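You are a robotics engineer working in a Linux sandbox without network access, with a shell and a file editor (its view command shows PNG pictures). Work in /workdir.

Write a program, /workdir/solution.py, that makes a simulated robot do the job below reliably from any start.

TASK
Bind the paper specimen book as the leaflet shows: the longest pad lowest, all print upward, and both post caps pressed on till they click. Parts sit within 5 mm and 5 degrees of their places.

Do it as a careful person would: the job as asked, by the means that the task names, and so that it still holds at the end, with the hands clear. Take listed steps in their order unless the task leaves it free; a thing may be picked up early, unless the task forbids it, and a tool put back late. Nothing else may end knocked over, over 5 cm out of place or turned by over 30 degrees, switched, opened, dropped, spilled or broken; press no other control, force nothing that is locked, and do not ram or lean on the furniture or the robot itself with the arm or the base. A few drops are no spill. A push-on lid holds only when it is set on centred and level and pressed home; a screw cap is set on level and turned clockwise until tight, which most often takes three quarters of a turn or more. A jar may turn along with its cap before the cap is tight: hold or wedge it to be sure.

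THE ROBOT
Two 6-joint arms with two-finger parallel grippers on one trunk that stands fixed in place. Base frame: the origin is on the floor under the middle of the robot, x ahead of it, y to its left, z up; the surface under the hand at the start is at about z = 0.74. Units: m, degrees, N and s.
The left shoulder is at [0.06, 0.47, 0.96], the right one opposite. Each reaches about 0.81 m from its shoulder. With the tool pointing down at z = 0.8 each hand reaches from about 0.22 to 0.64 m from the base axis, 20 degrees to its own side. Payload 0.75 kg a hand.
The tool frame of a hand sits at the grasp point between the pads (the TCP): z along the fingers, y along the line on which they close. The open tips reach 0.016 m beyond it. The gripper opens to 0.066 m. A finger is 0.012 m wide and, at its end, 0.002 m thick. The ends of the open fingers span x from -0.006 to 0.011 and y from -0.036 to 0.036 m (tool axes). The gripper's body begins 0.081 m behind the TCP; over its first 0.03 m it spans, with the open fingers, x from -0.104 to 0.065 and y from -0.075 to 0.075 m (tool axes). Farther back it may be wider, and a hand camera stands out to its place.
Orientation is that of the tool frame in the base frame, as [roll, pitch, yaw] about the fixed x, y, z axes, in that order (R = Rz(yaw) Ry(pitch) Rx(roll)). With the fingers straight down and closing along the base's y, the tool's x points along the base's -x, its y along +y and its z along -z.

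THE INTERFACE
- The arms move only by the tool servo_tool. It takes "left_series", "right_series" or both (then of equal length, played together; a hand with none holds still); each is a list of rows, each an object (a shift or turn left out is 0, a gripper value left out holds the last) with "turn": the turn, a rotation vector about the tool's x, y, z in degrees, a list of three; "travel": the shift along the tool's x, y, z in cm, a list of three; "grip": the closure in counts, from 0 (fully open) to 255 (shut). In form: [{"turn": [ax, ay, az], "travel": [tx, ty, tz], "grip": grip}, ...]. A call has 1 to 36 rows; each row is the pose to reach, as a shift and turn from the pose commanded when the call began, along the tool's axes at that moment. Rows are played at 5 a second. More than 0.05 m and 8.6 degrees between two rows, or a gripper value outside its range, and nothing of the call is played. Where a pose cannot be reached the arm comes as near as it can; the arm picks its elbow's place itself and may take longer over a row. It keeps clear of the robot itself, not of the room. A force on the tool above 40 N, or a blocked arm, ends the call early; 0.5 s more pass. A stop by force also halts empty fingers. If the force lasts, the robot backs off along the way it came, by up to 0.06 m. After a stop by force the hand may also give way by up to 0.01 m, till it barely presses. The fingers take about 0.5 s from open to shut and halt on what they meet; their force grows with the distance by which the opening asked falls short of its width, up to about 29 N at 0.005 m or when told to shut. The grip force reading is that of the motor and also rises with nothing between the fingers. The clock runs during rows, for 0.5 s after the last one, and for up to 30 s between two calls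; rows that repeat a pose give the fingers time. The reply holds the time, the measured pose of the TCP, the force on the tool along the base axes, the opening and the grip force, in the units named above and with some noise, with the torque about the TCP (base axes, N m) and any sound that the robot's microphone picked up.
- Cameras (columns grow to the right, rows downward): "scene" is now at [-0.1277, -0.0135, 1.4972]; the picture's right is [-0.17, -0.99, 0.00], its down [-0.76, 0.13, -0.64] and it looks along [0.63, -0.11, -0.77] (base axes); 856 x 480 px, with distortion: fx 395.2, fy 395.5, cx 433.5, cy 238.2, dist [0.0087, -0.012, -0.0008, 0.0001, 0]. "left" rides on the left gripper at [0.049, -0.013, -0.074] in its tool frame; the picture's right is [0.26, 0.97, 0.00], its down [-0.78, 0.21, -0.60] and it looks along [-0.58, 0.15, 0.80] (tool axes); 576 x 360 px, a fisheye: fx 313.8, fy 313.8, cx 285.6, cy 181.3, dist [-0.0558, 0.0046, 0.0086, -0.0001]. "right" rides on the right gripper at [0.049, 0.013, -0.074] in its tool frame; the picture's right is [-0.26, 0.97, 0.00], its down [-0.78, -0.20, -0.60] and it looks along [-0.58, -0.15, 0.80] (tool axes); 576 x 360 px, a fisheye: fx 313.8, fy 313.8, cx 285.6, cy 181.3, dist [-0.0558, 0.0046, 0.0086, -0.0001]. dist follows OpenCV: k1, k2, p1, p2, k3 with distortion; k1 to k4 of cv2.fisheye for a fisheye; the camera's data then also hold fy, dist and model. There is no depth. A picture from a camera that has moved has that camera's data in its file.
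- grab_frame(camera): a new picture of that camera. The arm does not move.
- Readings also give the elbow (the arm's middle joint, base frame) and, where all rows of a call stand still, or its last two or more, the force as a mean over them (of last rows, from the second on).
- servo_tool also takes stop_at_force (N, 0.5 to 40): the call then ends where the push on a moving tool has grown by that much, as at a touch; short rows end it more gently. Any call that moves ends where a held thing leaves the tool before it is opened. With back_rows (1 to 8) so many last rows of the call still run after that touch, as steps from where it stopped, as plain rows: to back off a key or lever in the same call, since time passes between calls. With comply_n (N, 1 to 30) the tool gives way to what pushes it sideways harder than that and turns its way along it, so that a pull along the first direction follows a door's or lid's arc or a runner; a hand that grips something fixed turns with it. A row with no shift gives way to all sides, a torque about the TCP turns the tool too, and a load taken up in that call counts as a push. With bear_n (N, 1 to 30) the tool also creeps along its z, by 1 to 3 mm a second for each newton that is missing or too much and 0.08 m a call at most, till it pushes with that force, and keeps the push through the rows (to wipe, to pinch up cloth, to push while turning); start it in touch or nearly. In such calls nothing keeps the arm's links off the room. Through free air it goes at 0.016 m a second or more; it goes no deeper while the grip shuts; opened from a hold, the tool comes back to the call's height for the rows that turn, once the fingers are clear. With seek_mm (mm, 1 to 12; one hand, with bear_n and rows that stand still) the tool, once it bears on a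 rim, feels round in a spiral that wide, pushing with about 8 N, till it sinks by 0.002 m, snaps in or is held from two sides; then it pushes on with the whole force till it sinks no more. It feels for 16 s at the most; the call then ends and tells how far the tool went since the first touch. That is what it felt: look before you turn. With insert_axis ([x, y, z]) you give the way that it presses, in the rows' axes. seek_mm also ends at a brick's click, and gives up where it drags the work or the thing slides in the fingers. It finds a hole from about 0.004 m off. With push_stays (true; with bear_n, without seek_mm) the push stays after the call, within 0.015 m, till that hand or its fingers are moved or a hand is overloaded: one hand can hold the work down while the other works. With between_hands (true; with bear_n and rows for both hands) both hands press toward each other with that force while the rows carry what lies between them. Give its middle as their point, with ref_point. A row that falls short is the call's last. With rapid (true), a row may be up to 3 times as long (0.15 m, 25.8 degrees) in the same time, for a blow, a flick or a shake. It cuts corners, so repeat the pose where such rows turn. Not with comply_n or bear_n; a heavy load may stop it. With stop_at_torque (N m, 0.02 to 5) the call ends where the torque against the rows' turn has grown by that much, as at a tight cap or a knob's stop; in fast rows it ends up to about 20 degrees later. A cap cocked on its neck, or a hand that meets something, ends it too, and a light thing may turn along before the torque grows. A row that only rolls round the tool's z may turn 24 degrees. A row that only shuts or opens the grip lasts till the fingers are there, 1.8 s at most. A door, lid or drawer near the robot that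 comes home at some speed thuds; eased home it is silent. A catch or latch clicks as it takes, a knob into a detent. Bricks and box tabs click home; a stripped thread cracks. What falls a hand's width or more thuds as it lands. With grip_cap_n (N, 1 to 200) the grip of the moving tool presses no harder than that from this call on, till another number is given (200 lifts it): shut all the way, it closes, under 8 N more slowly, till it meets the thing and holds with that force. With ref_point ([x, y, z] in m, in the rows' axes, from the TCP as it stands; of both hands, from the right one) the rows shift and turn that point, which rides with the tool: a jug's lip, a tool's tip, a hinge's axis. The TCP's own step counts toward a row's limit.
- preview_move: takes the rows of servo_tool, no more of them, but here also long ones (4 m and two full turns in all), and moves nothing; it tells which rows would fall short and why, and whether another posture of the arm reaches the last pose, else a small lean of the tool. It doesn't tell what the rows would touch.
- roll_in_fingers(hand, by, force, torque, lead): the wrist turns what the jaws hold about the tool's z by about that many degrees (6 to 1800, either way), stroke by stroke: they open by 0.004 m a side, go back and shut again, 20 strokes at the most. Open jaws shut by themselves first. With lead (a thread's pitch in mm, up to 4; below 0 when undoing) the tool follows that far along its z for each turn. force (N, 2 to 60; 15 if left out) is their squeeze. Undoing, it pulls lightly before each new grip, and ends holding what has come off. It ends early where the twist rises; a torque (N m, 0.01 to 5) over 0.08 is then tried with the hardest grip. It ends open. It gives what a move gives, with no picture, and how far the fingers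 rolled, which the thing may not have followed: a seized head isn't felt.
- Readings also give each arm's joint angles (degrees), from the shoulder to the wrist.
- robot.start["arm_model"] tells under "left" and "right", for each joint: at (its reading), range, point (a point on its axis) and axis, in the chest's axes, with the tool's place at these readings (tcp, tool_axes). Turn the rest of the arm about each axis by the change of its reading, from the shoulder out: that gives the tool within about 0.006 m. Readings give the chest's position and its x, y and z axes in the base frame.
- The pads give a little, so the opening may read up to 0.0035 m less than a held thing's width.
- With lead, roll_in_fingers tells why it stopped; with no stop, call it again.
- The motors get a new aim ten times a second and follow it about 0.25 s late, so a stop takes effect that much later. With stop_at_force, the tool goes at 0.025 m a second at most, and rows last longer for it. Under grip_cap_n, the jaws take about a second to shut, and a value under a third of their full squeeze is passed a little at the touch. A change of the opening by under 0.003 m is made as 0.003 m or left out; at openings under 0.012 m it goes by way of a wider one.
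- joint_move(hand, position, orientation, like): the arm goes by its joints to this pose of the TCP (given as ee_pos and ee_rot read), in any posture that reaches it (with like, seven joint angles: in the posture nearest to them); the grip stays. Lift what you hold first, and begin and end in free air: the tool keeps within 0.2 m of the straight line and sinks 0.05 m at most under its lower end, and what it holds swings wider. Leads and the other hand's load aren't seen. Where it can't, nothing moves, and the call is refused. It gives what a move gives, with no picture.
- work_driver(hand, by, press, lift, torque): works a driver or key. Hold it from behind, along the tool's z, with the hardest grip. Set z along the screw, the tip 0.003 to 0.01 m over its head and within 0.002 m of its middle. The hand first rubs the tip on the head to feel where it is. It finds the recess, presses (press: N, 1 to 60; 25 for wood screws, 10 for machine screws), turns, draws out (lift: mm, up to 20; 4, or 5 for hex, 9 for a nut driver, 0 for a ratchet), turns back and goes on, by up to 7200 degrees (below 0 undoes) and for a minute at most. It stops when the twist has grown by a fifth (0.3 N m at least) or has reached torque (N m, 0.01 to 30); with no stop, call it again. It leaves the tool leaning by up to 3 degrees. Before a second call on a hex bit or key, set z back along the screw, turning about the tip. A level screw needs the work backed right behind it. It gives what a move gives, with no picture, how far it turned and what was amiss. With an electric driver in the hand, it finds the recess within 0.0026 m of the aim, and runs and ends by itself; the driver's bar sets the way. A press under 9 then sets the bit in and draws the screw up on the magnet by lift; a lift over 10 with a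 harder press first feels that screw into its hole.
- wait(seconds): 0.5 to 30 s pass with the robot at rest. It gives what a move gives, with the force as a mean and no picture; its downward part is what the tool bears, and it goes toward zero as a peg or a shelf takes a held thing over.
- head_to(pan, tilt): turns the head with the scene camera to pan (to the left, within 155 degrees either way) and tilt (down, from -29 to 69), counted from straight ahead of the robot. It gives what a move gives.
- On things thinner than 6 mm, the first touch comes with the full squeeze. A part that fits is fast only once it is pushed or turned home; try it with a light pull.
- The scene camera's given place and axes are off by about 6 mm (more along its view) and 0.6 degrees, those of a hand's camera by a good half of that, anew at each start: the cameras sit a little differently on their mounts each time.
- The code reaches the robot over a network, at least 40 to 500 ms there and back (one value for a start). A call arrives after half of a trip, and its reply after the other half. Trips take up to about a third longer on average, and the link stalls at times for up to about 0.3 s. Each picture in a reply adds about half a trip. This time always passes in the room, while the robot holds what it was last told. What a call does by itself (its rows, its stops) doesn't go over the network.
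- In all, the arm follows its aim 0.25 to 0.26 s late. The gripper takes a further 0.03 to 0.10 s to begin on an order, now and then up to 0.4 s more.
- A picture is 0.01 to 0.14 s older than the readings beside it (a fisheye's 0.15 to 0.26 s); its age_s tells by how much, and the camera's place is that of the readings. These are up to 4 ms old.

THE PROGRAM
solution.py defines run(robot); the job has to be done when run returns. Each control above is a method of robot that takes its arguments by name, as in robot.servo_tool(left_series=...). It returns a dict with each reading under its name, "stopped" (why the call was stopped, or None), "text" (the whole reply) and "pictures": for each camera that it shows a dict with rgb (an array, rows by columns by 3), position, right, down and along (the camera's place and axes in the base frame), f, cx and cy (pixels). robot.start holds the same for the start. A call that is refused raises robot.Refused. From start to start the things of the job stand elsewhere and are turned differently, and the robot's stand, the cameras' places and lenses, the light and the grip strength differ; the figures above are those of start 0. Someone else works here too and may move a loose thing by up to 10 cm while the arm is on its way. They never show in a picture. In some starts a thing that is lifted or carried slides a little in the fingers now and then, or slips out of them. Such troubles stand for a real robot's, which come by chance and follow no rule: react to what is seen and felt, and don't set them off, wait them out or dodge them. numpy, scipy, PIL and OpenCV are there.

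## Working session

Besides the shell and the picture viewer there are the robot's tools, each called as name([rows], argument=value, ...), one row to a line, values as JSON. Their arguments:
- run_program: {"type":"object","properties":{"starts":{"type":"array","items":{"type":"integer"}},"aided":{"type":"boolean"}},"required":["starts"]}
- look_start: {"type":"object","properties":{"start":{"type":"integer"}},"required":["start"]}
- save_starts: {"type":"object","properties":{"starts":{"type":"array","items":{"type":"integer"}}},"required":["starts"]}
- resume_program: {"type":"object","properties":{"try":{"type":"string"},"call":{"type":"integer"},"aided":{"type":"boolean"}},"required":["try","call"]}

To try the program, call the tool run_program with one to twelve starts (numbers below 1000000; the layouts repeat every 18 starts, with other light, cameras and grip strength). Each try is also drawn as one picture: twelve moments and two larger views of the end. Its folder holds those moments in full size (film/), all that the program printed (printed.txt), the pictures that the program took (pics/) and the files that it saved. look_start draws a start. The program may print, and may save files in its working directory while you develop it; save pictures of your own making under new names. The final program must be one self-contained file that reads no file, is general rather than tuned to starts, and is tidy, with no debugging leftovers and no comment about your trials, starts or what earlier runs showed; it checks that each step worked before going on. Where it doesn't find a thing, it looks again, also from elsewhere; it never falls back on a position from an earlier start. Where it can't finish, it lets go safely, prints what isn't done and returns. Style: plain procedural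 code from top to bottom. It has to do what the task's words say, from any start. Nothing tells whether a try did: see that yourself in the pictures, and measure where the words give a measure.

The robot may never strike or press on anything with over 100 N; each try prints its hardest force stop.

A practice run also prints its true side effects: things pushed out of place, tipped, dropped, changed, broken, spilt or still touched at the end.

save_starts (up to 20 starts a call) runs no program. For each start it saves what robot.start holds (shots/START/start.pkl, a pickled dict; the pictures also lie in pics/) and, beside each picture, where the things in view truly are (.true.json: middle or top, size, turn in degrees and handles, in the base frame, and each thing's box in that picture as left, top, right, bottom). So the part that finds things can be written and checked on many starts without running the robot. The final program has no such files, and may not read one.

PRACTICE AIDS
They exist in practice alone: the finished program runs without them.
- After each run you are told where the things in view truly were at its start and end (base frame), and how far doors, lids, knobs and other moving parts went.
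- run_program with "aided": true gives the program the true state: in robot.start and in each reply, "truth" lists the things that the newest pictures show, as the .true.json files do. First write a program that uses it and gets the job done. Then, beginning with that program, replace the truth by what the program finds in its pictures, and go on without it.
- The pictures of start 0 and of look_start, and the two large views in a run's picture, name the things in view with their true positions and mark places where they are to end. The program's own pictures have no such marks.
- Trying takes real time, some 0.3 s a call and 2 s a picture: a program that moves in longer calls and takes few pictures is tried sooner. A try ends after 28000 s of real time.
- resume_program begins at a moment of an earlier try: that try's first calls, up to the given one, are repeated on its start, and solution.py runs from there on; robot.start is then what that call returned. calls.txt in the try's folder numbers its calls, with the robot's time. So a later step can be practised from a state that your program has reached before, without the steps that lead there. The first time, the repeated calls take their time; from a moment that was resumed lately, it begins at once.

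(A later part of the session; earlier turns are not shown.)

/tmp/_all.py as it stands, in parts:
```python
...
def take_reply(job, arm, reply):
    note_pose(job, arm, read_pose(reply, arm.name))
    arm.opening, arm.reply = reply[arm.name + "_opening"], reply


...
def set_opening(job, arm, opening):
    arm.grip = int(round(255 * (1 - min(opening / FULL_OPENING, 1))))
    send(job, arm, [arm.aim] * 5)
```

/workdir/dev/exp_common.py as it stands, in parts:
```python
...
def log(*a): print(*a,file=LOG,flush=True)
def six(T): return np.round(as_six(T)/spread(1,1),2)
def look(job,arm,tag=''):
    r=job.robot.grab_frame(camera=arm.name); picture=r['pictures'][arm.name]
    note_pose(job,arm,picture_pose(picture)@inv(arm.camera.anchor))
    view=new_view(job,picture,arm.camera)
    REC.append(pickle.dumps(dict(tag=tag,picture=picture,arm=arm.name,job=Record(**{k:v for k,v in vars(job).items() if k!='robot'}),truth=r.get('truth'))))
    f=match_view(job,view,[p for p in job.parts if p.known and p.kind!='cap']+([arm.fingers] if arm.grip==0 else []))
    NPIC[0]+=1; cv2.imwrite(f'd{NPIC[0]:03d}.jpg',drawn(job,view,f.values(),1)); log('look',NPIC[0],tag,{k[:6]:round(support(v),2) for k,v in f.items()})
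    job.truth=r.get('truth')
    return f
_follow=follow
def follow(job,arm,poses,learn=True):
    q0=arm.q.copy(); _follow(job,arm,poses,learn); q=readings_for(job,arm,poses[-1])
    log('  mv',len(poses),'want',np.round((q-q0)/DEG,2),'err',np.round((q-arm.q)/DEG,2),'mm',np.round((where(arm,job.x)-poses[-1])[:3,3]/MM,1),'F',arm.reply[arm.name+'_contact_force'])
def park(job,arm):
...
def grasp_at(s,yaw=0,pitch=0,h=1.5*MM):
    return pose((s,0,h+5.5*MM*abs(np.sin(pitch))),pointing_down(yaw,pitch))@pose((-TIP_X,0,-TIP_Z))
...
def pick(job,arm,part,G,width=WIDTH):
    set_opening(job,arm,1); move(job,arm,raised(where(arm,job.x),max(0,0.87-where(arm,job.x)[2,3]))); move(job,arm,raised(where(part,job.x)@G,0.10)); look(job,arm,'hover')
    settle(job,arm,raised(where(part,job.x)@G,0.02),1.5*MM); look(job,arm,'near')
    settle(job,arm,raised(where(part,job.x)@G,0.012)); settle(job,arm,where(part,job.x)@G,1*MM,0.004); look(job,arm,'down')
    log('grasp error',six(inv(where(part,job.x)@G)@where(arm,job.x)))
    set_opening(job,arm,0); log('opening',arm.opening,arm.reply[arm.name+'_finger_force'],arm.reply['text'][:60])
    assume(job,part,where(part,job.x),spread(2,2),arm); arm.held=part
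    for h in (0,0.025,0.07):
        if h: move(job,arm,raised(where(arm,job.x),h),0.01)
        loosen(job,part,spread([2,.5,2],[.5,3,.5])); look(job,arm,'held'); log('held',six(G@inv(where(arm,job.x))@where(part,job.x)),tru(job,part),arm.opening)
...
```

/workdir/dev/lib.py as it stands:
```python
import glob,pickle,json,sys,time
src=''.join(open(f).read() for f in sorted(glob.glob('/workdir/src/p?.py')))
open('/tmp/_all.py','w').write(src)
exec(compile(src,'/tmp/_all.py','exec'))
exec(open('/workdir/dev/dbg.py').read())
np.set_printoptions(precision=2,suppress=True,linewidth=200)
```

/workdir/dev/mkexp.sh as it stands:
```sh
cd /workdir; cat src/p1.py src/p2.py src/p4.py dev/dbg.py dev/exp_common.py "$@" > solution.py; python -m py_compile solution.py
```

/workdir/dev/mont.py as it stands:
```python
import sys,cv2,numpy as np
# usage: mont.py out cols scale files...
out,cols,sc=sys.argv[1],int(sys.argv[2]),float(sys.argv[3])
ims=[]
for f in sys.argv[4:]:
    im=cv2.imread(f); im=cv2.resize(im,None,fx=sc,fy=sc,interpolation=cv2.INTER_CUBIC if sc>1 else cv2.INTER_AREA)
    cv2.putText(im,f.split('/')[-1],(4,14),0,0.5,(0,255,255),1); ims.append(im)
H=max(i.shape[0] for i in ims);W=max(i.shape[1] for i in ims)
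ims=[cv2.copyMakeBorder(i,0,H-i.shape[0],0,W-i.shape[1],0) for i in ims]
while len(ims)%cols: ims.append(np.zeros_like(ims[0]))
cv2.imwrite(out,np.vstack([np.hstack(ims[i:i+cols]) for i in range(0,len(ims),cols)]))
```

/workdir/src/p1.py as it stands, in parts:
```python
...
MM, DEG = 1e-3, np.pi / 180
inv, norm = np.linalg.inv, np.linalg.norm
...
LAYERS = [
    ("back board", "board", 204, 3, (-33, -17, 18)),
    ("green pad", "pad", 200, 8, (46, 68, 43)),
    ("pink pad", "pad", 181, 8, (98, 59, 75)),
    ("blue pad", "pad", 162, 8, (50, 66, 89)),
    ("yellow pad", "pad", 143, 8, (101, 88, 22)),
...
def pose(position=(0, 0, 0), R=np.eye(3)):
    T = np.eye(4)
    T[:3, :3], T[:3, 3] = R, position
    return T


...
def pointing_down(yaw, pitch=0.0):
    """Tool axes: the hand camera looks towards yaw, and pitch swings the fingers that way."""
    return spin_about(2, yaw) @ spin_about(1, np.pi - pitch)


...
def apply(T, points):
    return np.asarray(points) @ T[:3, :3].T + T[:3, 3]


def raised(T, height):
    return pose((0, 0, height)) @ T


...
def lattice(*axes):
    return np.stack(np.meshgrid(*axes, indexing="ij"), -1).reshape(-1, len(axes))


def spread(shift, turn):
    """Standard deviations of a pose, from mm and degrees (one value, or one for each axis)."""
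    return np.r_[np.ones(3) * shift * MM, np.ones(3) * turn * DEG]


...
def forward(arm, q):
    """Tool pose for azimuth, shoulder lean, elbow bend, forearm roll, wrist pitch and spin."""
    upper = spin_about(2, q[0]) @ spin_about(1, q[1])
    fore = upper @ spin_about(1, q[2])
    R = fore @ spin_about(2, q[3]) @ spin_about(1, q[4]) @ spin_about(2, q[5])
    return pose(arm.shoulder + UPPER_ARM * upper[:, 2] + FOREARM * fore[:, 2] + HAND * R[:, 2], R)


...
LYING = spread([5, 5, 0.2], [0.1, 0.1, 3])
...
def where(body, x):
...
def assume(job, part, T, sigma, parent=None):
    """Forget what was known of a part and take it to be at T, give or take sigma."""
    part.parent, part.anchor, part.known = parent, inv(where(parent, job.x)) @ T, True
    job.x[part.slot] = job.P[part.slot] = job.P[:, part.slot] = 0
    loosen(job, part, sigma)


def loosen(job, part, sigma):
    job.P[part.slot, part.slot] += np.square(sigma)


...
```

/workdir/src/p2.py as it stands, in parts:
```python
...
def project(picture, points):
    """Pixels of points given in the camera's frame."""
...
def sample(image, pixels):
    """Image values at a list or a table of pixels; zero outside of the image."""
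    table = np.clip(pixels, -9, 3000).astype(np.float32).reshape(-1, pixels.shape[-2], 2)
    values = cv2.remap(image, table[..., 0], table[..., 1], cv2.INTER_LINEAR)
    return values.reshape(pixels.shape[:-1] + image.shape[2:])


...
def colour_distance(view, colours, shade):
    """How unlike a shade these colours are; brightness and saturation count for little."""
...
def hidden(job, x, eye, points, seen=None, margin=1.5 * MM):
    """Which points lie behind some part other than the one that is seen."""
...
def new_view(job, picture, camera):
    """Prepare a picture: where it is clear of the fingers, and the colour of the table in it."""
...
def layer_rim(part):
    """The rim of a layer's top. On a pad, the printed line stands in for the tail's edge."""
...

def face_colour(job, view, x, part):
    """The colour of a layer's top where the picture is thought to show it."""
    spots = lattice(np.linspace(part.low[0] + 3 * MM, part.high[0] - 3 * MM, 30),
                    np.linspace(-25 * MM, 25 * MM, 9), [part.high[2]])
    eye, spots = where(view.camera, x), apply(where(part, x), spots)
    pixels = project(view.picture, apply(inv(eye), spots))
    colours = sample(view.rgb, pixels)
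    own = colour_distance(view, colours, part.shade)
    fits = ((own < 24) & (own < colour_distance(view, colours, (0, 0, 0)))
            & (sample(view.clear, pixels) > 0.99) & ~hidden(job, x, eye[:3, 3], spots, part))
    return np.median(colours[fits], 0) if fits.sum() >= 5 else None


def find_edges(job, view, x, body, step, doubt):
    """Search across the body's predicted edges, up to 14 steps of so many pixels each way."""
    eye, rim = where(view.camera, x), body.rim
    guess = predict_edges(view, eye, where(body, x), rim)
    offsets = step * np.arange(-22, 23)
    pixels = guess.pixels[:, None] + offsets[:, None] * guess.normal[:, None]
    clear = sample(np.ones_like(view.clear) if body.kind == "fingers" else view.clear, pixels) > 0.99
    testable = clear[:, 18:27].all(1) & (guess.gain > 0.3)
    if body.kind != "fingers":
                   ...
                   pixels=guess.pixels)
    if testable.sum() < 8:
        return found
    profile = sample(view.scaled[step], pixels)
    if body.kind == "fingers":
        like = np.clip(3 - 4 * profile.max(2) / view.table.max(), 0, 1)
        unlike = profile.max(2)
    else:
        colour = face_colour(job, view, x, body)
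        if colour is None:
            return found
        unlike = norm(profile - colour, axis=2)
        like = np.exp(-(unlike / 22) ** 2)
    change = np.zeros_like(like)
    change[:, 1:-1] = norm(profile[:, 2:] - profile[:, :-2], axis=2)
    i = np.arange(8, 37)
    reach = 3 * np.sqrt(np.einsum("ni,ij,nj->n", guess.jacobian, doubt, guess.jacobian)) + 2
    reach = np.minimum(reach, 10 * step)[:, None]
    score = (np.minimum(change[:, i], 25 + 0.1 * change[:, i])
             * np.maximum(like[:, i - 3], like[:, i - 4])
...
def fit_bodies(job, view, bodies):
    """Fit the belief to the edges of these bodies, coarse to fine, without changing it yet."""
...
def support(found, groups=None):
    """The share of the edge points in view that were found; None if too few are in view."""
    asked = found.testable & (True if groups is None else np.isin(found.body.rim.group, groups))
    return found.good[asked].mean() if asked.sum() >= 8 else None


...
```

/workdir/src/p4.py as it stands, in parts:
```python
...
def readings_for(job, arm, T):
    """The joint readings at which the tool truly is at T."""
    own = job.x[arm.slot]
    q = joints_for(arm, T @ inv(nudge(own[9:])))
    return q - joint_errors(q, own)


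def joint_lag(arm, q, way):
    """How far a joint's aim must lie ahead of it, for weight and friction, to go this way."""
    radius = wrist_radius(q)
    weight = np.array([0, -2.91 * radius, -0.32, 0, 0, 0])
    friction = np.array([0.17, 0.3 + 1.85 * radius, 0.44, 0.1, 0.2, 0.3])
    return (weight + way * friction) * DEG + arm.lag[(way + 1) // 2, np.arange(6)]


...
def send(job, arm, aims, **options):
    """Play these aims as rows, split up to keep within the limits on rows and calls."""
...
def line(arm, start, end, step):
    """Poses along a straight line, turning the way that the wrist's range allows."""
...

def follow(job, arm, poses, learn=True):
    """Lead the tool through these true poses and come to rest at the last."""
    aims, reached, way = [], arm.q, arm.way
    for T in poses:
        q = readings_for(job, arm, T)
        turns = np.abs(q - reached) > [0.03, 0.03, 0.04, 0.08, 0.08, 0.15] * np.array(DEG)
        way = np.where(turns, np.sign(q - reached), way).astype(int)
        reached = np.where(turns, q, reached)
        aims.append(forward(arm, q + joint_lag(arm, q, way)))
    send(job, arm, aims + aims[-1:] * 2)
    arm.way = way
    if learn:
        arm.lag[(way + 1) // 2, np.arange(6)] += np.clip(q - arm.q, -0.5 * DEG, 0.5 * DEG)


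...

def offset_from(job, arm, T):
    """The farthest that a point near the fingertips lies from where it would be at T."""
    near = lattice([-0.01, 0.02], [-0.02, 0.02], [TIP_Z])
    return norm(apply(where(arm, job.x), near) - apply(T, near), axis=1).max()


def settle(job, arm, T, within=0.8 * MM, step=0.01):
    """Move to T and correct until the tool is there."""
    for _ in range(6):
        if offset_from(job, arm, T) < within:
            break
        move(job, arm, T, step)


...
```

```bash
cd /workdir; head -62 runs/007_start0/log.txt | cut -c1-190; python dev/mont.py v.png 4 0.8 runs/007_start0/d0{01,02,03,04,05,06,07,08,09,10,11,12}.jpg
```

```text
  mv 18 want [ 75.21 -56.26  53.74   0.01   1.66  75.11] err [-2.    0.41 -0.31  1.4   0.42 -2.05] mm [-1.4  3.   0.1] F [-7.6, -4.0, -6.8]
  mv 9 want [-36.34 -33.38  25.72   0.09   6.91 -36.35] err [ 0.77  1.29 -0.26 -0.61  0.02  0.88] mm [-3.1  0.1  3.9] F [9.8, -1.5, 3.9]
  mv 1 want [-0. -0.  0.  0.  0.  0.] err [ 0.15  0.13  0.04 -0.09 -0.2   0.15] mm [-0.8 -0.   0.7] F [9.7, -2.7, 3.0]
  mv 18 want [ 47.64  22.4   18.74  -0.15 -41.31 130.74] err [ 0.18 -0.09  0.03 -0.03  0.28  0.11] mm [ 1.3 -0.2 -0.3] F [-5.4, -3.9, 1.4]
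look 1 hover {'green ': np.float64(1.0), 'finger': np.float64(1.0)}
  mv 9 want [  2.2   14.65   3.25  -3.39 -17.87  -2.08] err [-0.16  0.01 -0.14 -0.   -0.08  0.2 ] mm [-1.5  0.1 -0.3] F [1.2, 0.2, 5.7]
  mv 1 want [-0.16  0.01 -0.14 -0.   -0.08  0.2 ] err [-0.04 -0.1   0.11  0.06  0.18 -0.53] mm [ 1.   0.7 -0.2] F [-5.1, -2.9, 3.2]
look 2 near {'green ': np.float64(0.97), 'white ': np.float64(1.0), 'finger': np.float64(1.0)}
  mv 1 want [-0.3   1.14  0.82  0.07 -2.29 -0.68] err [-0.04  0.14  0.    0.02 -0.17 -0.13] mm [-0.2  0.1  0.7] F [2.1, 2.0, 4.6]
  mv 4 want [-0.04  2.66  0.02  0.01 -2.71 -0.13] err [-0.01 -0.17  0.01  0.46 -0.09 -0.48] mm [-0.5 -0.9 -0.8] F [-0.7, 0.4, 6.0]
  mv 1 want [-0.01 -0.17  0.    0.47 -0.08 -0.49] err [-0.08 -0.07 -0.03  0.28 -0.01  0.21] mm [-0.5 -0.3 -0.4] F [6.5, 5.3, -7.3]
look 3 down {'green ': np.float64(0.85), 'white ': np.float64(1.0), 'finger': np.float64(1.0)}
grasp error [ 0.11 -0.45  0.35 -0.23 -0.04 -0.47]
opening 0.0551 29.0 clock: 28.5
left_ee_pos: [0.2792, 0.5501, 1.0492]
left_ee_ro
look 4 held {'green ': np.float64(0.87), 'white ': np.float64(1.0)}
held [ 0.11  0.03  0.24 -0.75 -0.24 -0.48] [([0.309, -0.408, 0.744], -83.0, 0, [0.74, 0.749])] 0.0551
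  mv 3 want [ 0.01 -5.23 -0.19  0.05  5.43 -0.04] err [ 0.15 -0.02 -0.09 -0.16  0.39  0.48] mm [ 0.7 -0.2 -0.3] F [-1.7, 0.5, -9.7]
look 5 held {'green ': np.float64(0.9), 'white ': np.float64(1.0)}
held [ 0.15  0.04  0.08 -0.98 -0.25 -0.49] [([0.309, -0.407, 0.768], -83.0, 0, [0.764, 0.773])] 0.0551
  mv 7 want [  0.01 -12.8   -3.05   0.03  15.89   0.01] err [ 0.23  0.15 -0.18 -0.1   0.09  0.21] mm [-0.3 -1.1  0. ] F [-0.3, -1.3, -9.2]
look 6 held {'green ': np.float64(0.87), 'white ': np.float64(1.0)}
held [ 0.15  0.01  0.11 -1.04 -0.2  -0.47] [([0.309, -0.408, 0.838], -83.0, 0, [0.833, 0.842])] 0.0551
  mv 18 want [   8.12   31.09  -47.03    0.23   17.65 -166.07] err [-0.04  0.24 -0.16  0.07 -0.11 -0.42] mm [-0.8 -0.4  1.2] F [-11.3, -9.2, 0.4]
look 7 over {'back b': np.float64(1.0), 'pink p': np.float64(1.0), 'blue p': np.float64(1.0), 'yellow': np.float64(0.96), 'spine ': np.float64(1.0)}
held [ 24.81   0.03  17.44  -0.79 179.67   1.75]
  mv 3 want [-2.28  0.15  2.75 -0.18 -2.5  -3.33] err [-0.46 -0.18  0.05 -0.23 -0.07 -0.54] mm [-2.7  3.4 -1.2] F [1.9, 2.2, 3.9]
  mv 1 want [-0.46 -0.18  0.05 -0.23 -0.07 -0.55] err [ 0.21 -0.07 -0.2  -0.1   0.08  0.36] mm [-0.2 -1.8 -1.5] F [8.4, 7.1, -5.5]
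  mv 1 want [ 0.21 -0.07 -0.2  -0.1   0.08  0.35] err [-0.07 -0.08  0.1  -0.05  0.08  0.06] mm [ 0.2  1.  -0.2] F [0.3, -0.3, -7.6]
look 8 over2 {'pink p': np.float64(0.82), 'blue p': np.float64(1.0), 'yellow': np.float64(0.99), 'spine ': np.float64(1.0)}
  mv 2 want [-1.71 -0.9   2.14  0.01 -1.02 -1.53] err [ 0.12  0.03  0.03 -0.01  0.15  0.33] mm [ 1.1 -0.4  0.3] F [12.1, 9.4, -5.3]
  mv 1 want [ 0.12  0.03  0.03 -0.01  0.15  0.33] err [0.02 0.01 0.06 0.31 0.   0.06] mm [ 0.9 -0.7  0.3] F [8.4, 3.3, -5.7]
  mv 1 want [0.02 0.01 0.06 0.31 0.   0.06] err [ 0.05  0.03  0.07 -0.12 -0.31  0.11] mm [-0.5 -0.3  0.6] F [6.4, 3.4, -6.2]
  mv 1 want [ 0.05  0.03  0.07 -0.12 -0.31  0.11] err [ 0.02  0.05 -0.35 -0.05  0.18  0.03] mm [-1.3 -0.7 -1.1] F [2.6, 1.5, 4.3]
  mv 1 want [ 0.02  0.05 -0.35 -0.05  0.18  0.03] err [ 0.01 -0.16  0.2  -0.17 -0.11 -0.01] mm [ 0.2  0.6 -0.4] F [-9.0, -6.5, 1.0]
  mv 1 want [ 0.01 -0.16  0.2  -0.17 -0.12 -0.01] err [-0.02 -0.13  0.14  0.09 -0.32 -0.17] mm [-0.4 -0.3 -0.4] F [6.0, 2.9, -6.8]
look 9 above {'back b': np.float64(0.75), 'pink p': np.float64(0.77), 'blue p': np.float64(0.98), 'yellow': np.float64(0.98), 'spine ': np.float64(1.0)}
  mv 1 want [-0.13 -0.11  0.29  0.13 -0.47 -0.28] err [-0.06 -0.01  0.15  0.13 -0.14 -0.16] mm [0.3 0.3 0.6] F [12.0, 9.0, -3.5]
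  mv 1 want [-0.06 -0.01  0.15  0.13 -0.14 -0.16] err [-0.06 -0.01  0.15  0.13 -0.14 -0.16] mm [0.3 0.3 0.6] F [13.2, 8.7, -5.2]
  mv 1 want [-0.06 -0.01  0.15  0.13 -0.14 -0.16] err [ 0.05  0.    0.07  0.19  0.03 -0.09] mm [ 0.9 -0.5  0.3] F [11.2, 8.7, -4.6]
  mv 1 want [ 0.05  0.    0.07  0.19  0.03 -0.09] err [ 0.    0.02 -0.2  -0.23  0.23  0.08] mm [-0.7  0.3 -0.7] F [12.2, 8.3, -4.9]
  mv 1 want [ 0.    0.02 -0.2  -0.23  0.23  0.08] err [-0.02  0.05  0.33 -0.24 -0.11  0.28] mm [1.1 1.7 1.9] F [1.7, 1.5, -6.3]
  mv 1 want [-0.02  0.05  0.33 -0.24 -0.11  0.28] err [ 0.01  0.1  -0.1  -0.01 -0.03  0.27] mm [-0.4 -0.3  0.3] F [3.2, 2.3, 3.0]
align [-0.26  0.35 74.33  0.04 -0.    0.26]
  mv 6 want [ 0.01  1.78  0.54 -0.01 -2.36  0.26] err [-0.06  0.16 -0.15  0.12  0.25 -0.08] mm [0.2 0.3 0.6] F [2.9, 0.6, 3.4]
look 10 in {'back b': np.float64(1.0), 'pink p': np.float64(0.92), 'blue p': np.float64(0.98), 'yellow': np.float64(0.99), 'spine ': np.float64(1.0)}
in [ 0.27  0.65 58.19 -0.24  0.05  0.52] [([0.437, -0.171, 0.802], 92.0, 0, [0.798, 0.806])] [([0.436, -0.169, 0.775], 92.0, 0, [0.74, 0.81])]
  mv 11 want [-0.16  6.43  0.63  0.24 -6.91  0.18] err [-0.02  0.02  0.03 -0.03  0.03 -0.01] mm [0.2 0.4 0.3] F [1.6, 1.1, 3.9]
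look 11 low {'blue p': np.float64(0.98), 'spine ': np.float64(0.93)}
low [-0.1  -0.18  5.25  0.03 -0.02 -0.04] [([0.439, -0.171, 0.749], 91.0, 0, [0.745, 0.753])] [([0.436, -0.169, 0.775], 92.0, 0, [0.74, 0.81])]
clock: 70.2
left_ee_pos: [0.2792, 0.55, 1.0492]
left_ee_rot: [-179.9, 0.1, 179.9
  mv 7 want [ -0.01 -10.88  -3.26  -0.05  14.12   0.12] err [-0.04  0.    0.01 -0.04  0.08 -0.16] mm [0.1 0.5 0.1] F [-0.3, -0.3, -7.9]
look 12 after {'pink p': np.float64(0.96), 'blue p': np.float64(1.0), 'yellow': np.float64(0.98), 'orange': np.float64(0.92), 'spine ': np.float64(1.0), 'finger': np.float64(1.0)}
after [ 0. -0.  3.  0.  0. -0.] [([0.439, -0.171, 0.748], 91.0, 0, [0.744, 0.752])] [([0.436, -0.169, 0.775], 92.0, 0, [0.74, 0.81])]
  mv 1 want [ 0.   -0.63 -0.49 -0.    1.13  0.01] err [-0.02  0.03 -0.29  0.02  0.12  0.01] mm [-1.1 -0.5 -1.1] F [-0.9, -0.3, -7.0]
  mv 19 want [-13.33  -8.25  16.02  -0.45  -8.84 169.03] err [-0.04 -0.2   0.53  0.17 -0.44  0.35] mm [1.5 0.3 1. ] F [12.5, 4.6, -2.6]
look 13 hover {'white ': np.float64(1.0), 'finger': np.float64(1.0)}
  mv 8 want [ -0.15   9.73   3.29   0.07 -12.99   0.32] err [-0.01  0.16 -0.28  0.35  0.3  -0.71] mm [-0.3 -0.8  0.1] F [2.6, 1.0, 4.4]
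look 14 near {'white ': np.float64(0.94), 'finger': np.float64(1.0)}
```

View /workdir/v.png

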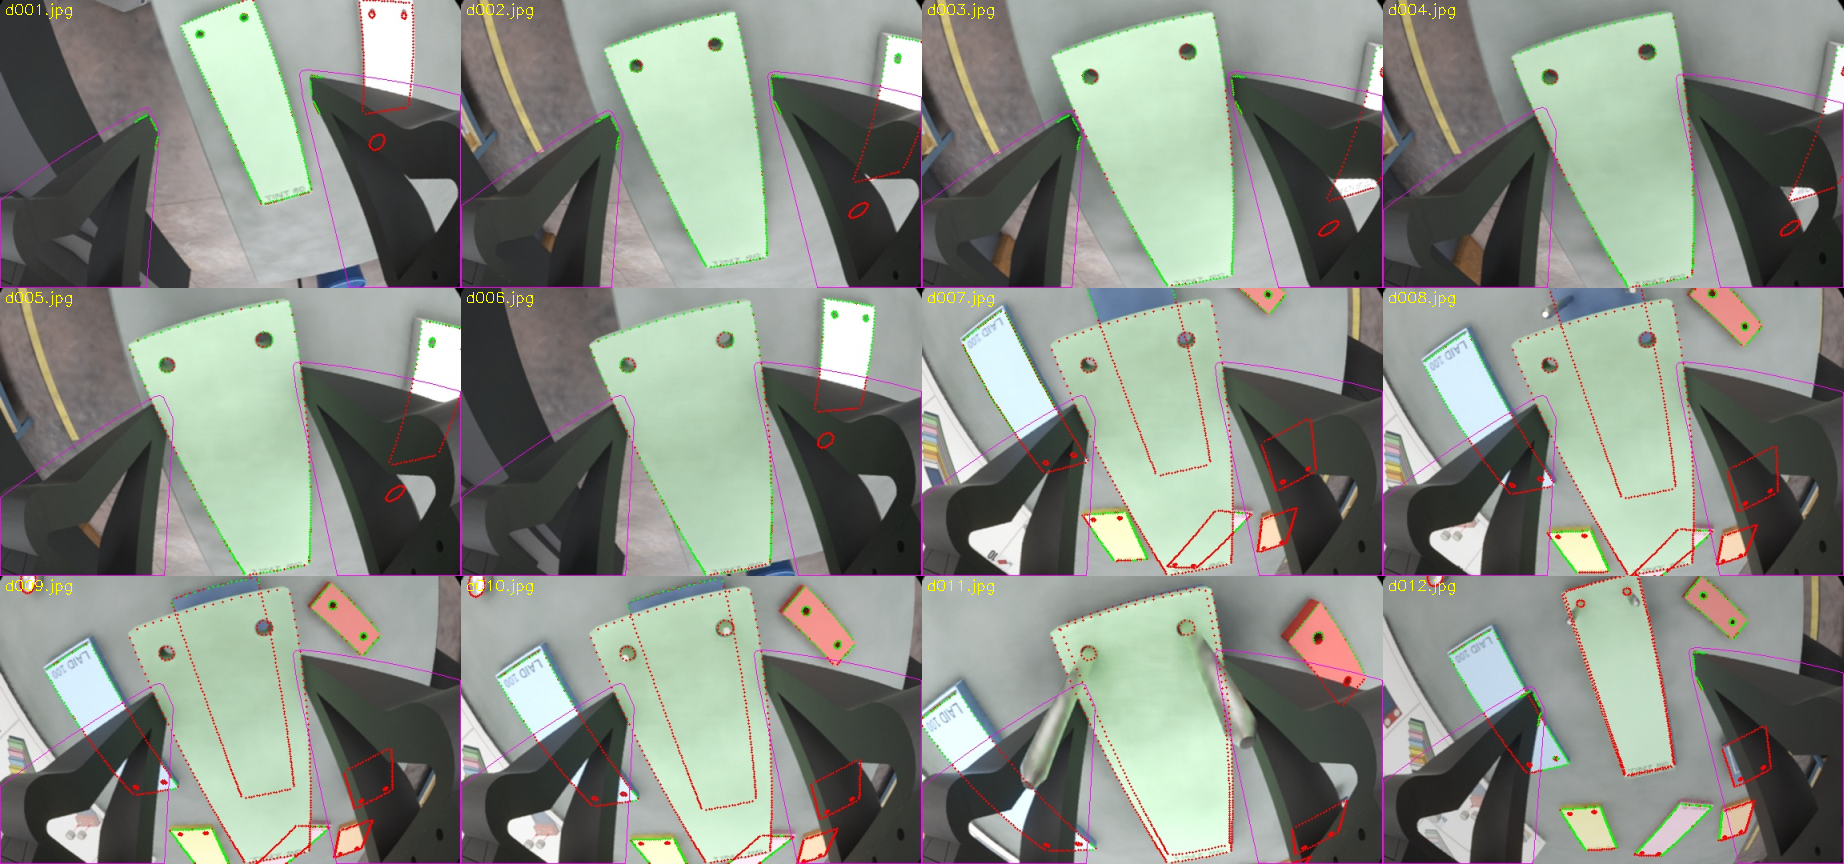

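```bash
cd /workdir; cat > dev/rp.py <<'E'
exec(open('/workdir/dev/lib.py').read())
def load(run,n):
    e=pickle.loads(pickle.load(open(f'/workdir/runs/{run}/rec.pkl','rb'))[n-1]); job=e['job']; arm=job.arms[e['arm']=='right']
    for p,l in zip(job.parts,LAYERS): p.shade=l[4]; p.rim=layer_rim(p)
    return job,arm,new_view(job,e['picture'],arm.camera),e
E
cat > /tmp/a.py <<'E'
exec(open('/workdir/dev/rp.py').read())
for n in (6,7,8,9,10,11,12):
    job,arm,view,e=load('007_start0',n); p=job.parts[1]
    u=project(view.picture,apply(inv(where(arm.camera,job.x))@where(p,job.x),[[.03,0,.008],[.1,0,.008]])); c=sample(view.rgb,u)
    print(n,view.table,c.round().tolist(),colour_distance(view,c,p.shade),face_colour(job,view,job.x,p))
    x,_,fs=fit_bodies(job,view,[p]); print('   ',[support(fs[0],[g]) for g in range(6)])
E
python /tmp/a.py | sed 's/np.float64//g'
```

```text
6 [161.22 167.87 164.49] [[177.0, 206.0, 177.0], [186.0, 216.0, 188.0]] [9.08 6.24] [184.97 214.72 186.92]
    [(0.9821428571428571), (0.9583333333333334), (1.0), (0.4), (0.6666666666666666), (0.5833333333333334)]
7 [174.02 180.1  177.86] [[183.0, 215.0, 184.0], [200.0, 232.0, 203.0]] [10.67  5.68] [199.53 230.98 202.  ]
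    [(0.9298245614035088), (0.8367346938775511), (0.35294117647058826), (0.8125), (0.08333333333333333), (0.08333333333333333)]
8 [167.42 173.15 170.31] [[180.0, 211.0, 181.0], [194.0, 225.0, 197.0]] [9.61 5.62] [194.38 224.44 196.21]
    [(0.9122807017543859), (0.8979591836734694), (0.5294117647058824), (0.75), (0.0), (0.0)]
9 [165.86 171.73 169.  ] [[181.0, 212.0, 181.0], [192.0, 223.0, 195.0]] [8.97 5.68] [193.98 224.34 195.83]
    [(0.9122807017543859), (0.8571428571428571), (0.7647058823529411), (0.625), (0.0), (0.0)]
10 [172.48 178.73 175.79] [[190.0, 222.0, 191.0], [202.0, 235.0, 205.0]] [8.17 4.58] [203.51 235.1  205.02]
    [(0.9298245614035088), (0.8979591836734694), (0.7058823529411765), (0.4117647058823529), (0.0), (0.0)]
11 [177.38 184.65 180.92] [[198.0, 232.0, 199.0], [218.0, 252.0, 220.0]] [7.05 1.95] [216.84 250.95 219.03]
    [(0.8771929824561403), (0.8541666666666666), (0.5882352941176471), (1.0), (0.0), (0.0)]
12 [150.04 154.96 152.77] [[184.0, 212.0, 184.0], [196.0, 222.0, 199.0]] [3.48 2.63] [193.13 219.16 195.65]
    [(0.9230769230769231), (0.921875), (0.25), (1.0), (0.0), (0.0)]
```

```bash
cd /workdir; python - <<'E'
s=open('src/p2.py').read()
a=s.index('def face_colour'); b=s.index('def find_edges')
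s=s[:a]+'''def rim_colours(job, view, x, part):
    """The colour of a layer's top next to each point of its rim; None if it doesn't show."""
    spots = lattice(np.linspace(part.low[0] + 3 * MM, part.high[0] - 3 * MM, 30),
                    np.linspace(-25 * MM, 25 * MM, 9), [part.high[2]])
    eye, points = where(view.camera, x), apply(where(part, x), spots)
    pixels = project(view.picture, apply(inv(eye), points))
    colours = sample(view.rgb, pixels)
    own = colour_distance(view, colours, part.shade)
    fits = ((own < 24) & (own < colour_distance(view, colours, (0, 0, 0)))
            & (sample(view.clear, pixels) > 0.99) & ~hidden(job, x, eye[:3, 3], points, part))
    if fits.sum() < 5:
        return None
    fits &= norm(colours - np.median(colours[fits], 0), axis=1) < 60
    weights = (1 + ((part.rim.point[:, None] - spots) ** 2).sum(2) / 0.015 ** 2) ** -3 * fits
    return weights @ colours / (weights.sum(1, keepdims=True) + 1e-30)


'''+s[b:]
s=s.replace('''        colour = face_colour(job, view, x, body)
        if colour is None:
            return found
        unlike = norm(profile - colour, axis=2)''','''        colours = rim_colours(job, view, x, body)
        if colours is None:
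            return found
        unlike = norm(profile - colours[:, None], axis=2)''')
open('src/p2.py','w').write(s)
s=open('src/p4.py').read()
a=s.index('def follow'); b=s.index('def offset_from')
s=s[:a]+'''def follow(job, arm, readings, learn=True):
    """Lead the joints through these readings and come to rest at the last."""
    aims, reached, way = [], arm.q, arm.way
    for q in readings:
        turns = np.abs(q - reached) > np.array([0.1, 0.1, 0.1, 0.3, 0.2, 0.5]) * DEG
        way = np.where(turns, np.sign(q - reached), way).astype(int)
        reached = np.where(turns, q, reached)
        aims.append(forward(arm, q + joint_lag(arm, q, way)))
    send(job, arm, aims + aims[-1:] * 2)
    arm.way = way
    if learn:
        arm.lag[(way + 1) // 2, np.arange(6)] += 0.7 * np.clip(q - arm.q, -0.6 * DEG, 0.6 * DEG)


def move(job, arm, T, step=0.03, learn=False):
    poses = line(arm, where(arm, job.x), T, step)
    follow(job, arm, [readings_for(job, arm, T) for T in poses], learn)


def come_down(job, arm, T, rows=6, slack=0.7):
    """Come down to T from just above, with each joint turning steadily one way."""
    end, top = readings_for(job, arm, T), readings_for(job, arm, raised(T, 5 * MM))
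    top -= np.where([0, 1, 1, 0, 1, 0], np.sign(end - top), 1) * slack * DEG
    follow(job, arm, [top, top] + list(np.linspace(top, end, rows + 1)))


'''+s[b:]
s=s.replace("        move(job, arm, T, step)\n","        come_down(job, arm, T)\n")
open('src/p4.py','w').write(s)
s=open('dev/exp_common.py').read()
s=s.replace("def follow(job,arm,poses,learn=True):","def follow(job,arm,poses,learn=True):").replace("q=readings_for(job,arm,poses[-1])","q=poses[-1]").replace("(where(arm,job.x)-poses[-1])","(forward(arm,arm.q)-forward(arm,q))").replace("'want',np.round((q-q0)/DEG,2),","")
s=s.replace("settle(job,arm,where(part,job.x)@G,1*MM,0.004)","move(job,arm,where(part,job.x)@G,0.003)").replace("settle(job,arm,raised(where(part,job.x)@G,0.02),1.5*MM)","move(job,arm,raised(where(part,job.x)@G,0.025))").replace("round(support(v),2)","float(round(support(v),2))")
open('dev/exp_common.py','w').write(s)
E
cat > dev/e2.py <<'E'
def experiment(job):
    arm=job.arms[1]; P=job.parts; part=P[1]; board=job.board
    pick(job,arm,part,grasp_at(0.003))
    goal=lambda dx,z,dy=0: where(board,job.x)@pose((dx,dy,z))@inv(where(part,job.x))@where(arm,job.x)
    move(job,arm,goal(0.02,0.085)); look(job,arm,'over'); settle(job,arm,goal(0,0.075)); look(job,arm,'above')
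    T=goal(0,0.074)
    for rows,slack in ((2,.7),(6,.7),(12,.7),(4,1.5),(12,1.5),(4,.3)):
        log('REP',rows,slack)
        for k in range(6): come_down(job,arm,T,rows,slack)
    for dx,dy in ((1,0),(1.5,0),(2,0),(2.5,0),(3.5,0),(0,1.5),(0,2),(0,2.5)):
        loosen(job,board,spread([1,1,0],[0,0,1])); loosen(job,part,spread(.5,.5)); settle(job,arm,goal(0.012,0.078),1.5*MM); look(job,arm,'off')
        settle(job,arm,goal(dx*MM,0.074,dy*MM),0.5*MM); log('TOL',dx,dy,six(inv(where(board,job.x))@where(part,job.x)))
        move(job,arm,goal(dx*MM,0.058,dy*MM),0.003); log('TOL   ->',six(inv(where(board,job.x))@where(part,job.x)),arm.reply['text'][-60:].replace('\n',' '))
        if dx>2: look(job,arm,'in')
        move(job,arm,raised(where(arm,job.x),0.025),0.005)
E
sh dev/mkexp.sh dev/e2.py; sed -i 's/,face_colour(job,view,job.x,p)//' /tmp/a.py; python /tmp/a.py | sed 's/np.float64//g' | grep '   ' | cut -c1-150
```

```text
    [(1.0), (1.0), (1.0), (0.375), (0.6666666666666666), (0.5)]
    [(1.0), (0.9591836734693877), (1.0), (0.875), (0.25), (0.16666666666666666)]
    [(1.0), (1.0), (1.0), (0.5625), (0.16666666666666666), (0.16666666666666666)]
    [(1.0), (1.0), (1.0), (0.3125), (0.25), (0.16666666666666666)]
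    [(1.0), (1.0), (1.0), (0.35294117647058826), (0.25), (0.25)]
    [(0.9821428571428571), (0.9583333333333334), (0.8235294117647058), (0.875), (0.4166666666666667), (0.25)]
    [(0.9692307692307692), (1.0), (1.0), (0.9411764705882353), (0.5833333333333334), (0.3333333333333333)]
```

run_program(starts=[18], aided=true)

```text
start 18: the program ran to its end; ended at 428 s after 158 calls; force stops 0; side effects: sb green is still touched; picture: runs/008_start18/film.png
truly, at the start (base frame, m): back board middle [0.436, -0.169, 0.775], turned 92.0 degrees; green paper pad middle [0.309, -0.407, 0.744], turned -83.0 degrees; pink paper pad middle [0.423, 0.098, 0.744], turned -119.0 degrees; blue paper pad middle [0.553, -0.182, 0.744], turned -85.0 degrees; yellow paper pad middle [0.541, 0.052, 0.744], turned 86.0 degrees; orange paper pad middle [0.305, 0.114, 0.744], turned -86.0 degrees; white paper pad middle [0.434, -0.365, 0.744], turned -91.0 degrees; front cover middle [0.315, -0.061, 0.753], turned -72.0 degrees; spine bar middle [0.354, -0.234, 0.744], turned -137.0 degrees; post cap middle [0.423, -0.446, 0.746], turned -64.0 degrees; post cap middle [0.567, -0.332, 0.746], turned -6.0 degrees; specimen book leaflet middle [0.744, -0.121, 0.873], turned -87.0 degrees
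truly, at the end (base frame, m): back board middle [0.439, -0.166, 0.775], turned 88.0 degrees; green paper pad middle [0.439, -0.17, 0.805], turned 88.0 degrees; pink paper pad middle [0.423, 0.098, 0.744], turned -119.0 degrees; blue paper pad middle [0.553, -0.182, 0.744], turned -85.0 degrees; yellow paper pad middle [0.541, 0.052, 0.744], turned 86.0 degrees; orange paper pad middle [0.305, 0.114, 0.744], turned -86.0 degrees; white paper pad middle [0.434, -0.365, 0.744], turned -91.0 degrees; front cover middle [0.315, -0.061, 0.753], turned -72.0 degrees; spine bar middle [0.354, -0.234, 0.744], turned -137.0 degrees; post cap middle [0.423, -0.446, 0.746], turned -64.0 degrees; post cap middle [0.567, -0.332, 0.746], turned -6.0 degrees; specimen book leaflet middle [0.744, -0.121, 0.873], turned -87.0 degrees; yellow tier card middle [0.378, 0.855, 0.781], turned -90.0 degrees; orange tier card middle [0.426, 0.855, 0.793], turned -90.0 degrees; red tier card middle [0.474, 0.855, 0.804], turned -90.0 degrees
```

```bash
cd /workdir; L=runs/008_start18/log.txt; grep -E '^held|^grasp|^opening' $L | cut -c1-150; sed -n '/REP/,/TOL/p' $L | grep -E 'REP|mv' | head -42 | sed -E 's/.*mm (\[[^]]*\]).*/\1/' | tr '\n' ' ' | sed 's/REP/\nREP/g'; echo; sed -n '/REP 6/,/REP 12/p' $L | cut -c1-60; grep -E 'TOL' $L | cut -c1-60; grep -c mv $L; grep look $L | tail -14 | cut -c1-130; python dev/mont.py v.png 4 0.8 runs/008_start18/d0{07,08,09,12,13,14,15,16}.jpg
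```

```text
grasp error [ 0.18 -3.27  1.21  0.62  0.01  0.07]
opening 0.0556 24.5 clock: 37.4
held [ 0.37 -0.06  1.72  0.48  0.19  1.12] [([0.308, -0.408, 0.744], -82.0, 0, [0.74, 0.748])] 0.0556
held [ 0.41 -0.1   1.63  0.53  0.14  1.14] [([0.309, -0.407, 0.77], -82.0, 0, [0.766, 0.774])] 0.0556
held [ 0.45 -0.13  1.48  0.46  0.14  1.16] [([0.309, -0.406, 0.84], -82.0, 1, [0.835, 0.845])] 0.0556

REP 2 0.7 [-0.7  1.   1.8] [-1.4  0.5 -0.5] [ 3.3  0.7 -0.1] [-0.6  0.1 -1.1] [1.6 0.8 0.4] [-1.7 -0.4 -0.5] 
REP 6 0.7 [-0.4 -1.2  0.1] [ 0.8 -0.7 -0.2] [0.1 0.9 0.6] [-0.3 -1.   0.1] [-0.8 -1.   0. ] [ 0.8 -0.4 -1. ] 
REP 12 0.7 [-0.1  0.4  1.1] [-0.4  0.1 -1.8] [0.5 0.  0.9] [-0.4  0.2 -0.2] [0.2 0.4 0.7] [-0.  -0.1 -0.1] 
REP 4 1.5 [-1.1  1.1 -1.8] [0.6 0.4 1.1] [ 1.3 -1.3 -0.3] [-1.3 -0.6 -1.3] [ 0.7  1.6 -0.3] [-0.  -1.5  2.1] 
REP 12 1.5 [0.4 0.2 0.4] [-0.2 -0.1  0.1] [-0.3 -0.7  0.1] [0.4 0.6 0.1] [ 0.7  0.  -0.5] [0.2 0.7 0.7] 
REP 4 0.3 [ 0.5 -1.4  0.1] [-0.2 -0.7 -0.7] [-0.9  0.  -1.4] [0.6 0.6 1.9] [-0.4 -1.6 -0.2] [-0.9  0.1 -2.4] 
REP 6 0.7
  mv 9 err [ 0.11  0.14 -0.21  0.    0.02  0.07] mm [-0.4 -1
  mv 9 err [ 0.1   0.01 -0.06  0.11  0.18  0.1 ] mm [ 0.8 -0
  mv 9 err [-0.17 -0.08  0.29  0.21 -0.35 -0.01] mm [0.1 0.9
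  mv 9 err [ 0.08  0.16 -0.25  0.06  0.12  0.  ] mm [-0.3 -1
  mv 9 err [ 0.2   0.29 -0.5  -0.38  0.41  0.16] mm [-0.8 -1
  mv 9 err [ 0.07 -0.28  0.28  0.06 -0.19  0.  ] mm [ 0.8 -0
REP 12 0.7
TOL 1 0 [ 0.23 -1.58 74.46 -0.12  0.11  0.22]
TOL   -> [ 1.78  0.79 58.31  0.18  0.01 -0.19] 0.0, 1.0, 0.0
TOL 1.5 0 [ 1.5   0.82 73.32  0.13 -0.09 -0.07]
TOL   -> [ 1.94  0.16 57.65  0.2  -0.02 -0.07] 0.0, 1.0, 0.0
TOL 2 0 [ 2.38  0.39 72.77  0.03 -0.17  0.09]
TOL   -> [ 3.82 -0.73 66.93 -0.46 -0.34 -0.46] 0.0001], [-0.
TOL 2.5 0 [ 2.7  -0.01 74.21  0.04  0.03 -0.09]
TOL   -> [ 3.54 -0.63 66.66 -0.45 -0.13 -0.55]  1.0, 0.0], [
TOL 3.5 0 [ 3.43  1.25 74.    0.22 -0.07  0.05]
TOL   -> [ 5.27 -2.58 66.15 -0.57 -0.46 -0.21]  1.0, 0.0], [
TOL 0 1.5 [ 0.63  1.07 74.   -0.15  0.06 -0.13]
TOL   -> [ 2.29  0.7  63.18 -0.38 -0.41  0.39]  1.0, 0.0], [
TOL 0 2 [ 0.58  2.86 73.54 -0.11 -0.1  -0.01]
TOL   -> [ 0.6   1.94 62.07  0.06 -0.26  0.12] 0.0001], [-0.
TOL 0 2.5 [-1.82  1.73 73.42  0.02 -0.06 -0.17]
TOL   -> [-0.03  2.19 62.42 -0.1  -0.01 -0.14]  1.0, 0.0], [
133
look 5 held {'green ': 0.91, 'white ': 0.95}
look 6 held {'green ': 0.89, 'white ': 0.99}
look 7 over {'back b': 0.84, 'green ': 0.9, 'blue p': 0.96, 'yellow': 0.99, 'spine ': 1.0}
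look 8 above {'back b': 0.81, 'green ': 0.85, 'pink p': 0.81, 'blue p': 0.93, 'yellow': 0.99, 'spine ': 1.0}
look 9 off {'back b': 0.87, 'pink p': 0.92, 'blue p': 0.95, 'yellow': 0.99, 'spine ': 1.0}
look 10 off {'back b': 0.84, 'pink p': 0.93, 'blue p': 0.93, 'yellow': 0.99, 'spine ': 1.0}
look 11 off {'back b': 0.85, 'pink p': 0.92, 'blue p': 0.96, 'yellow': 0.99, 'spine ': 1.0}
look 12 off {'back b': 0.87, 'pink p': 1.0, 'blue p': 0.96, 'yellow': 0.98, 'spine ': 1.0}
look 13 in {'back b': 0.84, 'pink p': 0.86, 'blue p': 0.94, 'yellow': 0.99, 'spine ': 1.0}
look 14 off {'back b': 0.72, 'pink p': 0.87, 'blue p': 0.88, 'yellow': 0.99, 'spine ': 1.0}
look 15 in {'pink p': 0.95, 'blue p': 0.93, 'yellow': 0.99, 'spine ': 1.0}
look 16 off {'back b': 0.9, 'pink p': 1.0, 'blue p': 0.95, 'yellow': 0.98, 'spine ': 1.0}
look 17 off {'back b': 0.82, 'pink p': 0.93, 'blue p': 0.95, 'yellow': 0.99, 'spine ': 1.0}
look 18 off {'back b': 0.78, 'pink p': 1.0, 'blue p': 0.92, 'yellow': 0.99, 'spine ': 1.0}
```

View /workdir/v.png

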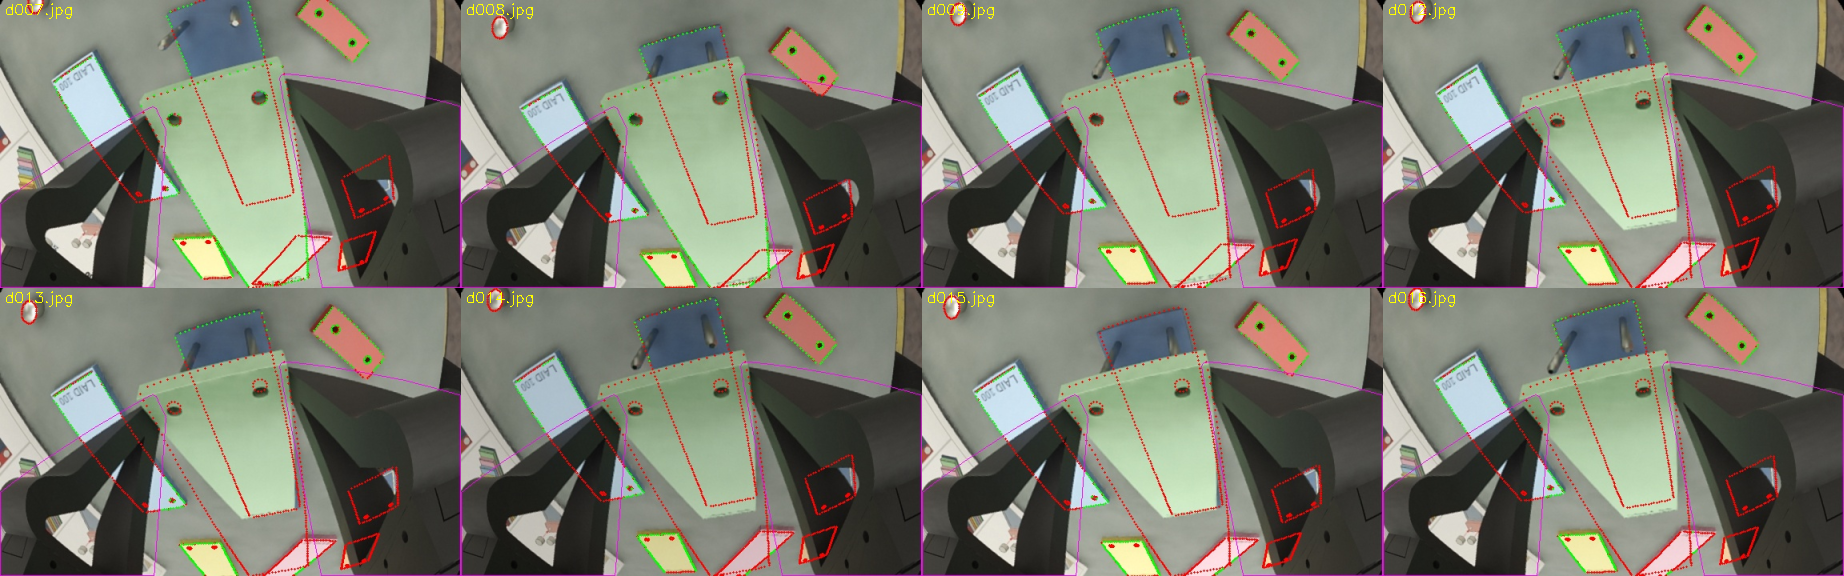

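```bash
cd /workdir; cat > dev/e3.py <<'E'
def experiment(job):
    arm=job.arms[1]; P=job.parts; part=P[1]; board=job.board
    T=pose((0.44,-0.25,0.86),pointing_down(1.5)); move(job,arm,T); q=readings_for(job,arm,T); way=np.array([1,1,1,1,-1,1])
    def goq(qs,hold=1): send(job,arm,[forward(arm,k) for k in qs]+[forward(arm,qs[-1])]*hold); return arm.q
    base=q+joint_lag(arm,q,way)
    for name,n,d in (('fast',1,2),('med',4,2),('slow',16,2),('vslow',30,2),('ease',0,2)):
        out=[]
        for k in range(6):
            sh=np.linspace(1,0,n+1)[1:] if n else np.linspace(1,0,13)**2
            out.append((q-goq([base-way*4*DEG]*2+[base-way*d*DEG]+[base-way*d*DEG*s for s in sh],2))/DEG)
        log(name,np.mean(out,0),np.std(out,0))
    out=[]
    for k in range(22): out.append((q+way*0.06*DEG*k-goq([base+way*0.06*DEG*k]))/DEG*way)
    log('ramp lag'); log(np.array(out).T)
    arm.way=way
    for s in (0.020,0.035):
        G=grasp_at(s); T0=where(part,job.x); pick(job,arm,part,G); T=where(arm,job.x)
        for k in range(4):
            if k%2: 
                for j in range(6): come_down(job,arm,T)
            else: take_reply(job,arm,job.robot.wait(seconds=25))
            loosen(job,part,spread([1,.3,1],[.3,3,.3])); look(job,arm,'creep'); log('CREEP',s,arm.reply['clock'],six(G@inv(where(arm,job.x))@where(part,job.x)))
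        move(job,arm,raised(T0,0.002)@inv(where(part,job.x))@where(arm,job.x),0.008); set_opening(job,arm,1); assume(job,part,T0,LYING)
    move(job,arm,raised(where(arm,job.x),0.1))
E
sed -i 's/^def follow(job,arm,poses,learn=True):/def follow(job,arm,poses,learn=True):/' dev/exp_common.py; sh dev/mkexp.sh dev/e3.py
```

```text
(no output)
```

run_program(starts=[18], aided=true)

```text
start 18: the program ran to its end; ended at 456 s after 141 calls; force stops 0; side effects: none; picture: runs/009_start18/film.png
truly, at the start (base frame, m): back board middle [0.436, -0.169, 0.775], turned 92.0 degrees; green paper pad middle [0.309, -0.407, 0.744], turned -83.0 degrees; pink paper pad middle [0.423, 0.098, 0.744], turned -119.0 degrees; blue paper pad middle [0.553, -0.182, 0.744], turned -85.0 degrees; yellow paper pad middle [0.541, 0.052, 0.744], turned 86.0 degrees; orange paper pad middle [0.305, 0.114, 0.744], turned -86.0 degrees; white paper pad middle [0.434, -0.365, 0.744], turned -91.0 degrees; front cover middle [0.315, -0.061, 0.753], turned -72.0 degrees; spine bar middle [0.354, -0.234, 0.744], turned -137.0 degrees; post cap middle [0.423, -0.446, 0.746], turned -64.0 degrees; post cap middle [0.567, -0.332, 0.746], turned -6.0 degrees; specimen book leaflet middle [0.744, -0.121, 0.873], turned -87.0 degrees
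truly, at the end (base frame, m): back board middle [0.436, -0.169, 0.775], turned 92.0 degrees; green paper pad middle [0.309, -0.404, 0.744], turned -84.0 degrees; pink paper pad middle [0.423, 0.098, 0.744], turned -119.0 degrees; blue paper pad middle [0.553, -0.182, 0.744], turned -85.0 degrees; yellow paper pad middle [0.541, 0.052, 0.744], turned 86.0 degrees; orange paper pad middle [0.305, 0.114, 0.744], turned -86.0 degrees; white paper pad middle [0.434, -0.365, 0.744], turned -91.0 degrees; front cover middle [0.315, -0.061, 0.753], turned -72.0 degrees; spine bar middle [0.354, -0.234, 0.744], turned -137.0 degrees; post cap middle [0.423, -0.446, 0.746], turned -64.0 degrees; post cap middle [0.567, -0.332, 0.746], turned -6.0 degrees; yellow tier card middle [0.378, 0.855, 0.781], turned -90.0 degrees; orange tier card middle [0.426, 0.855, 0.793], turned -90.0 degrees; red tier card middle [0.474, 0.855, 0.804], turned -90.0 degrees
```

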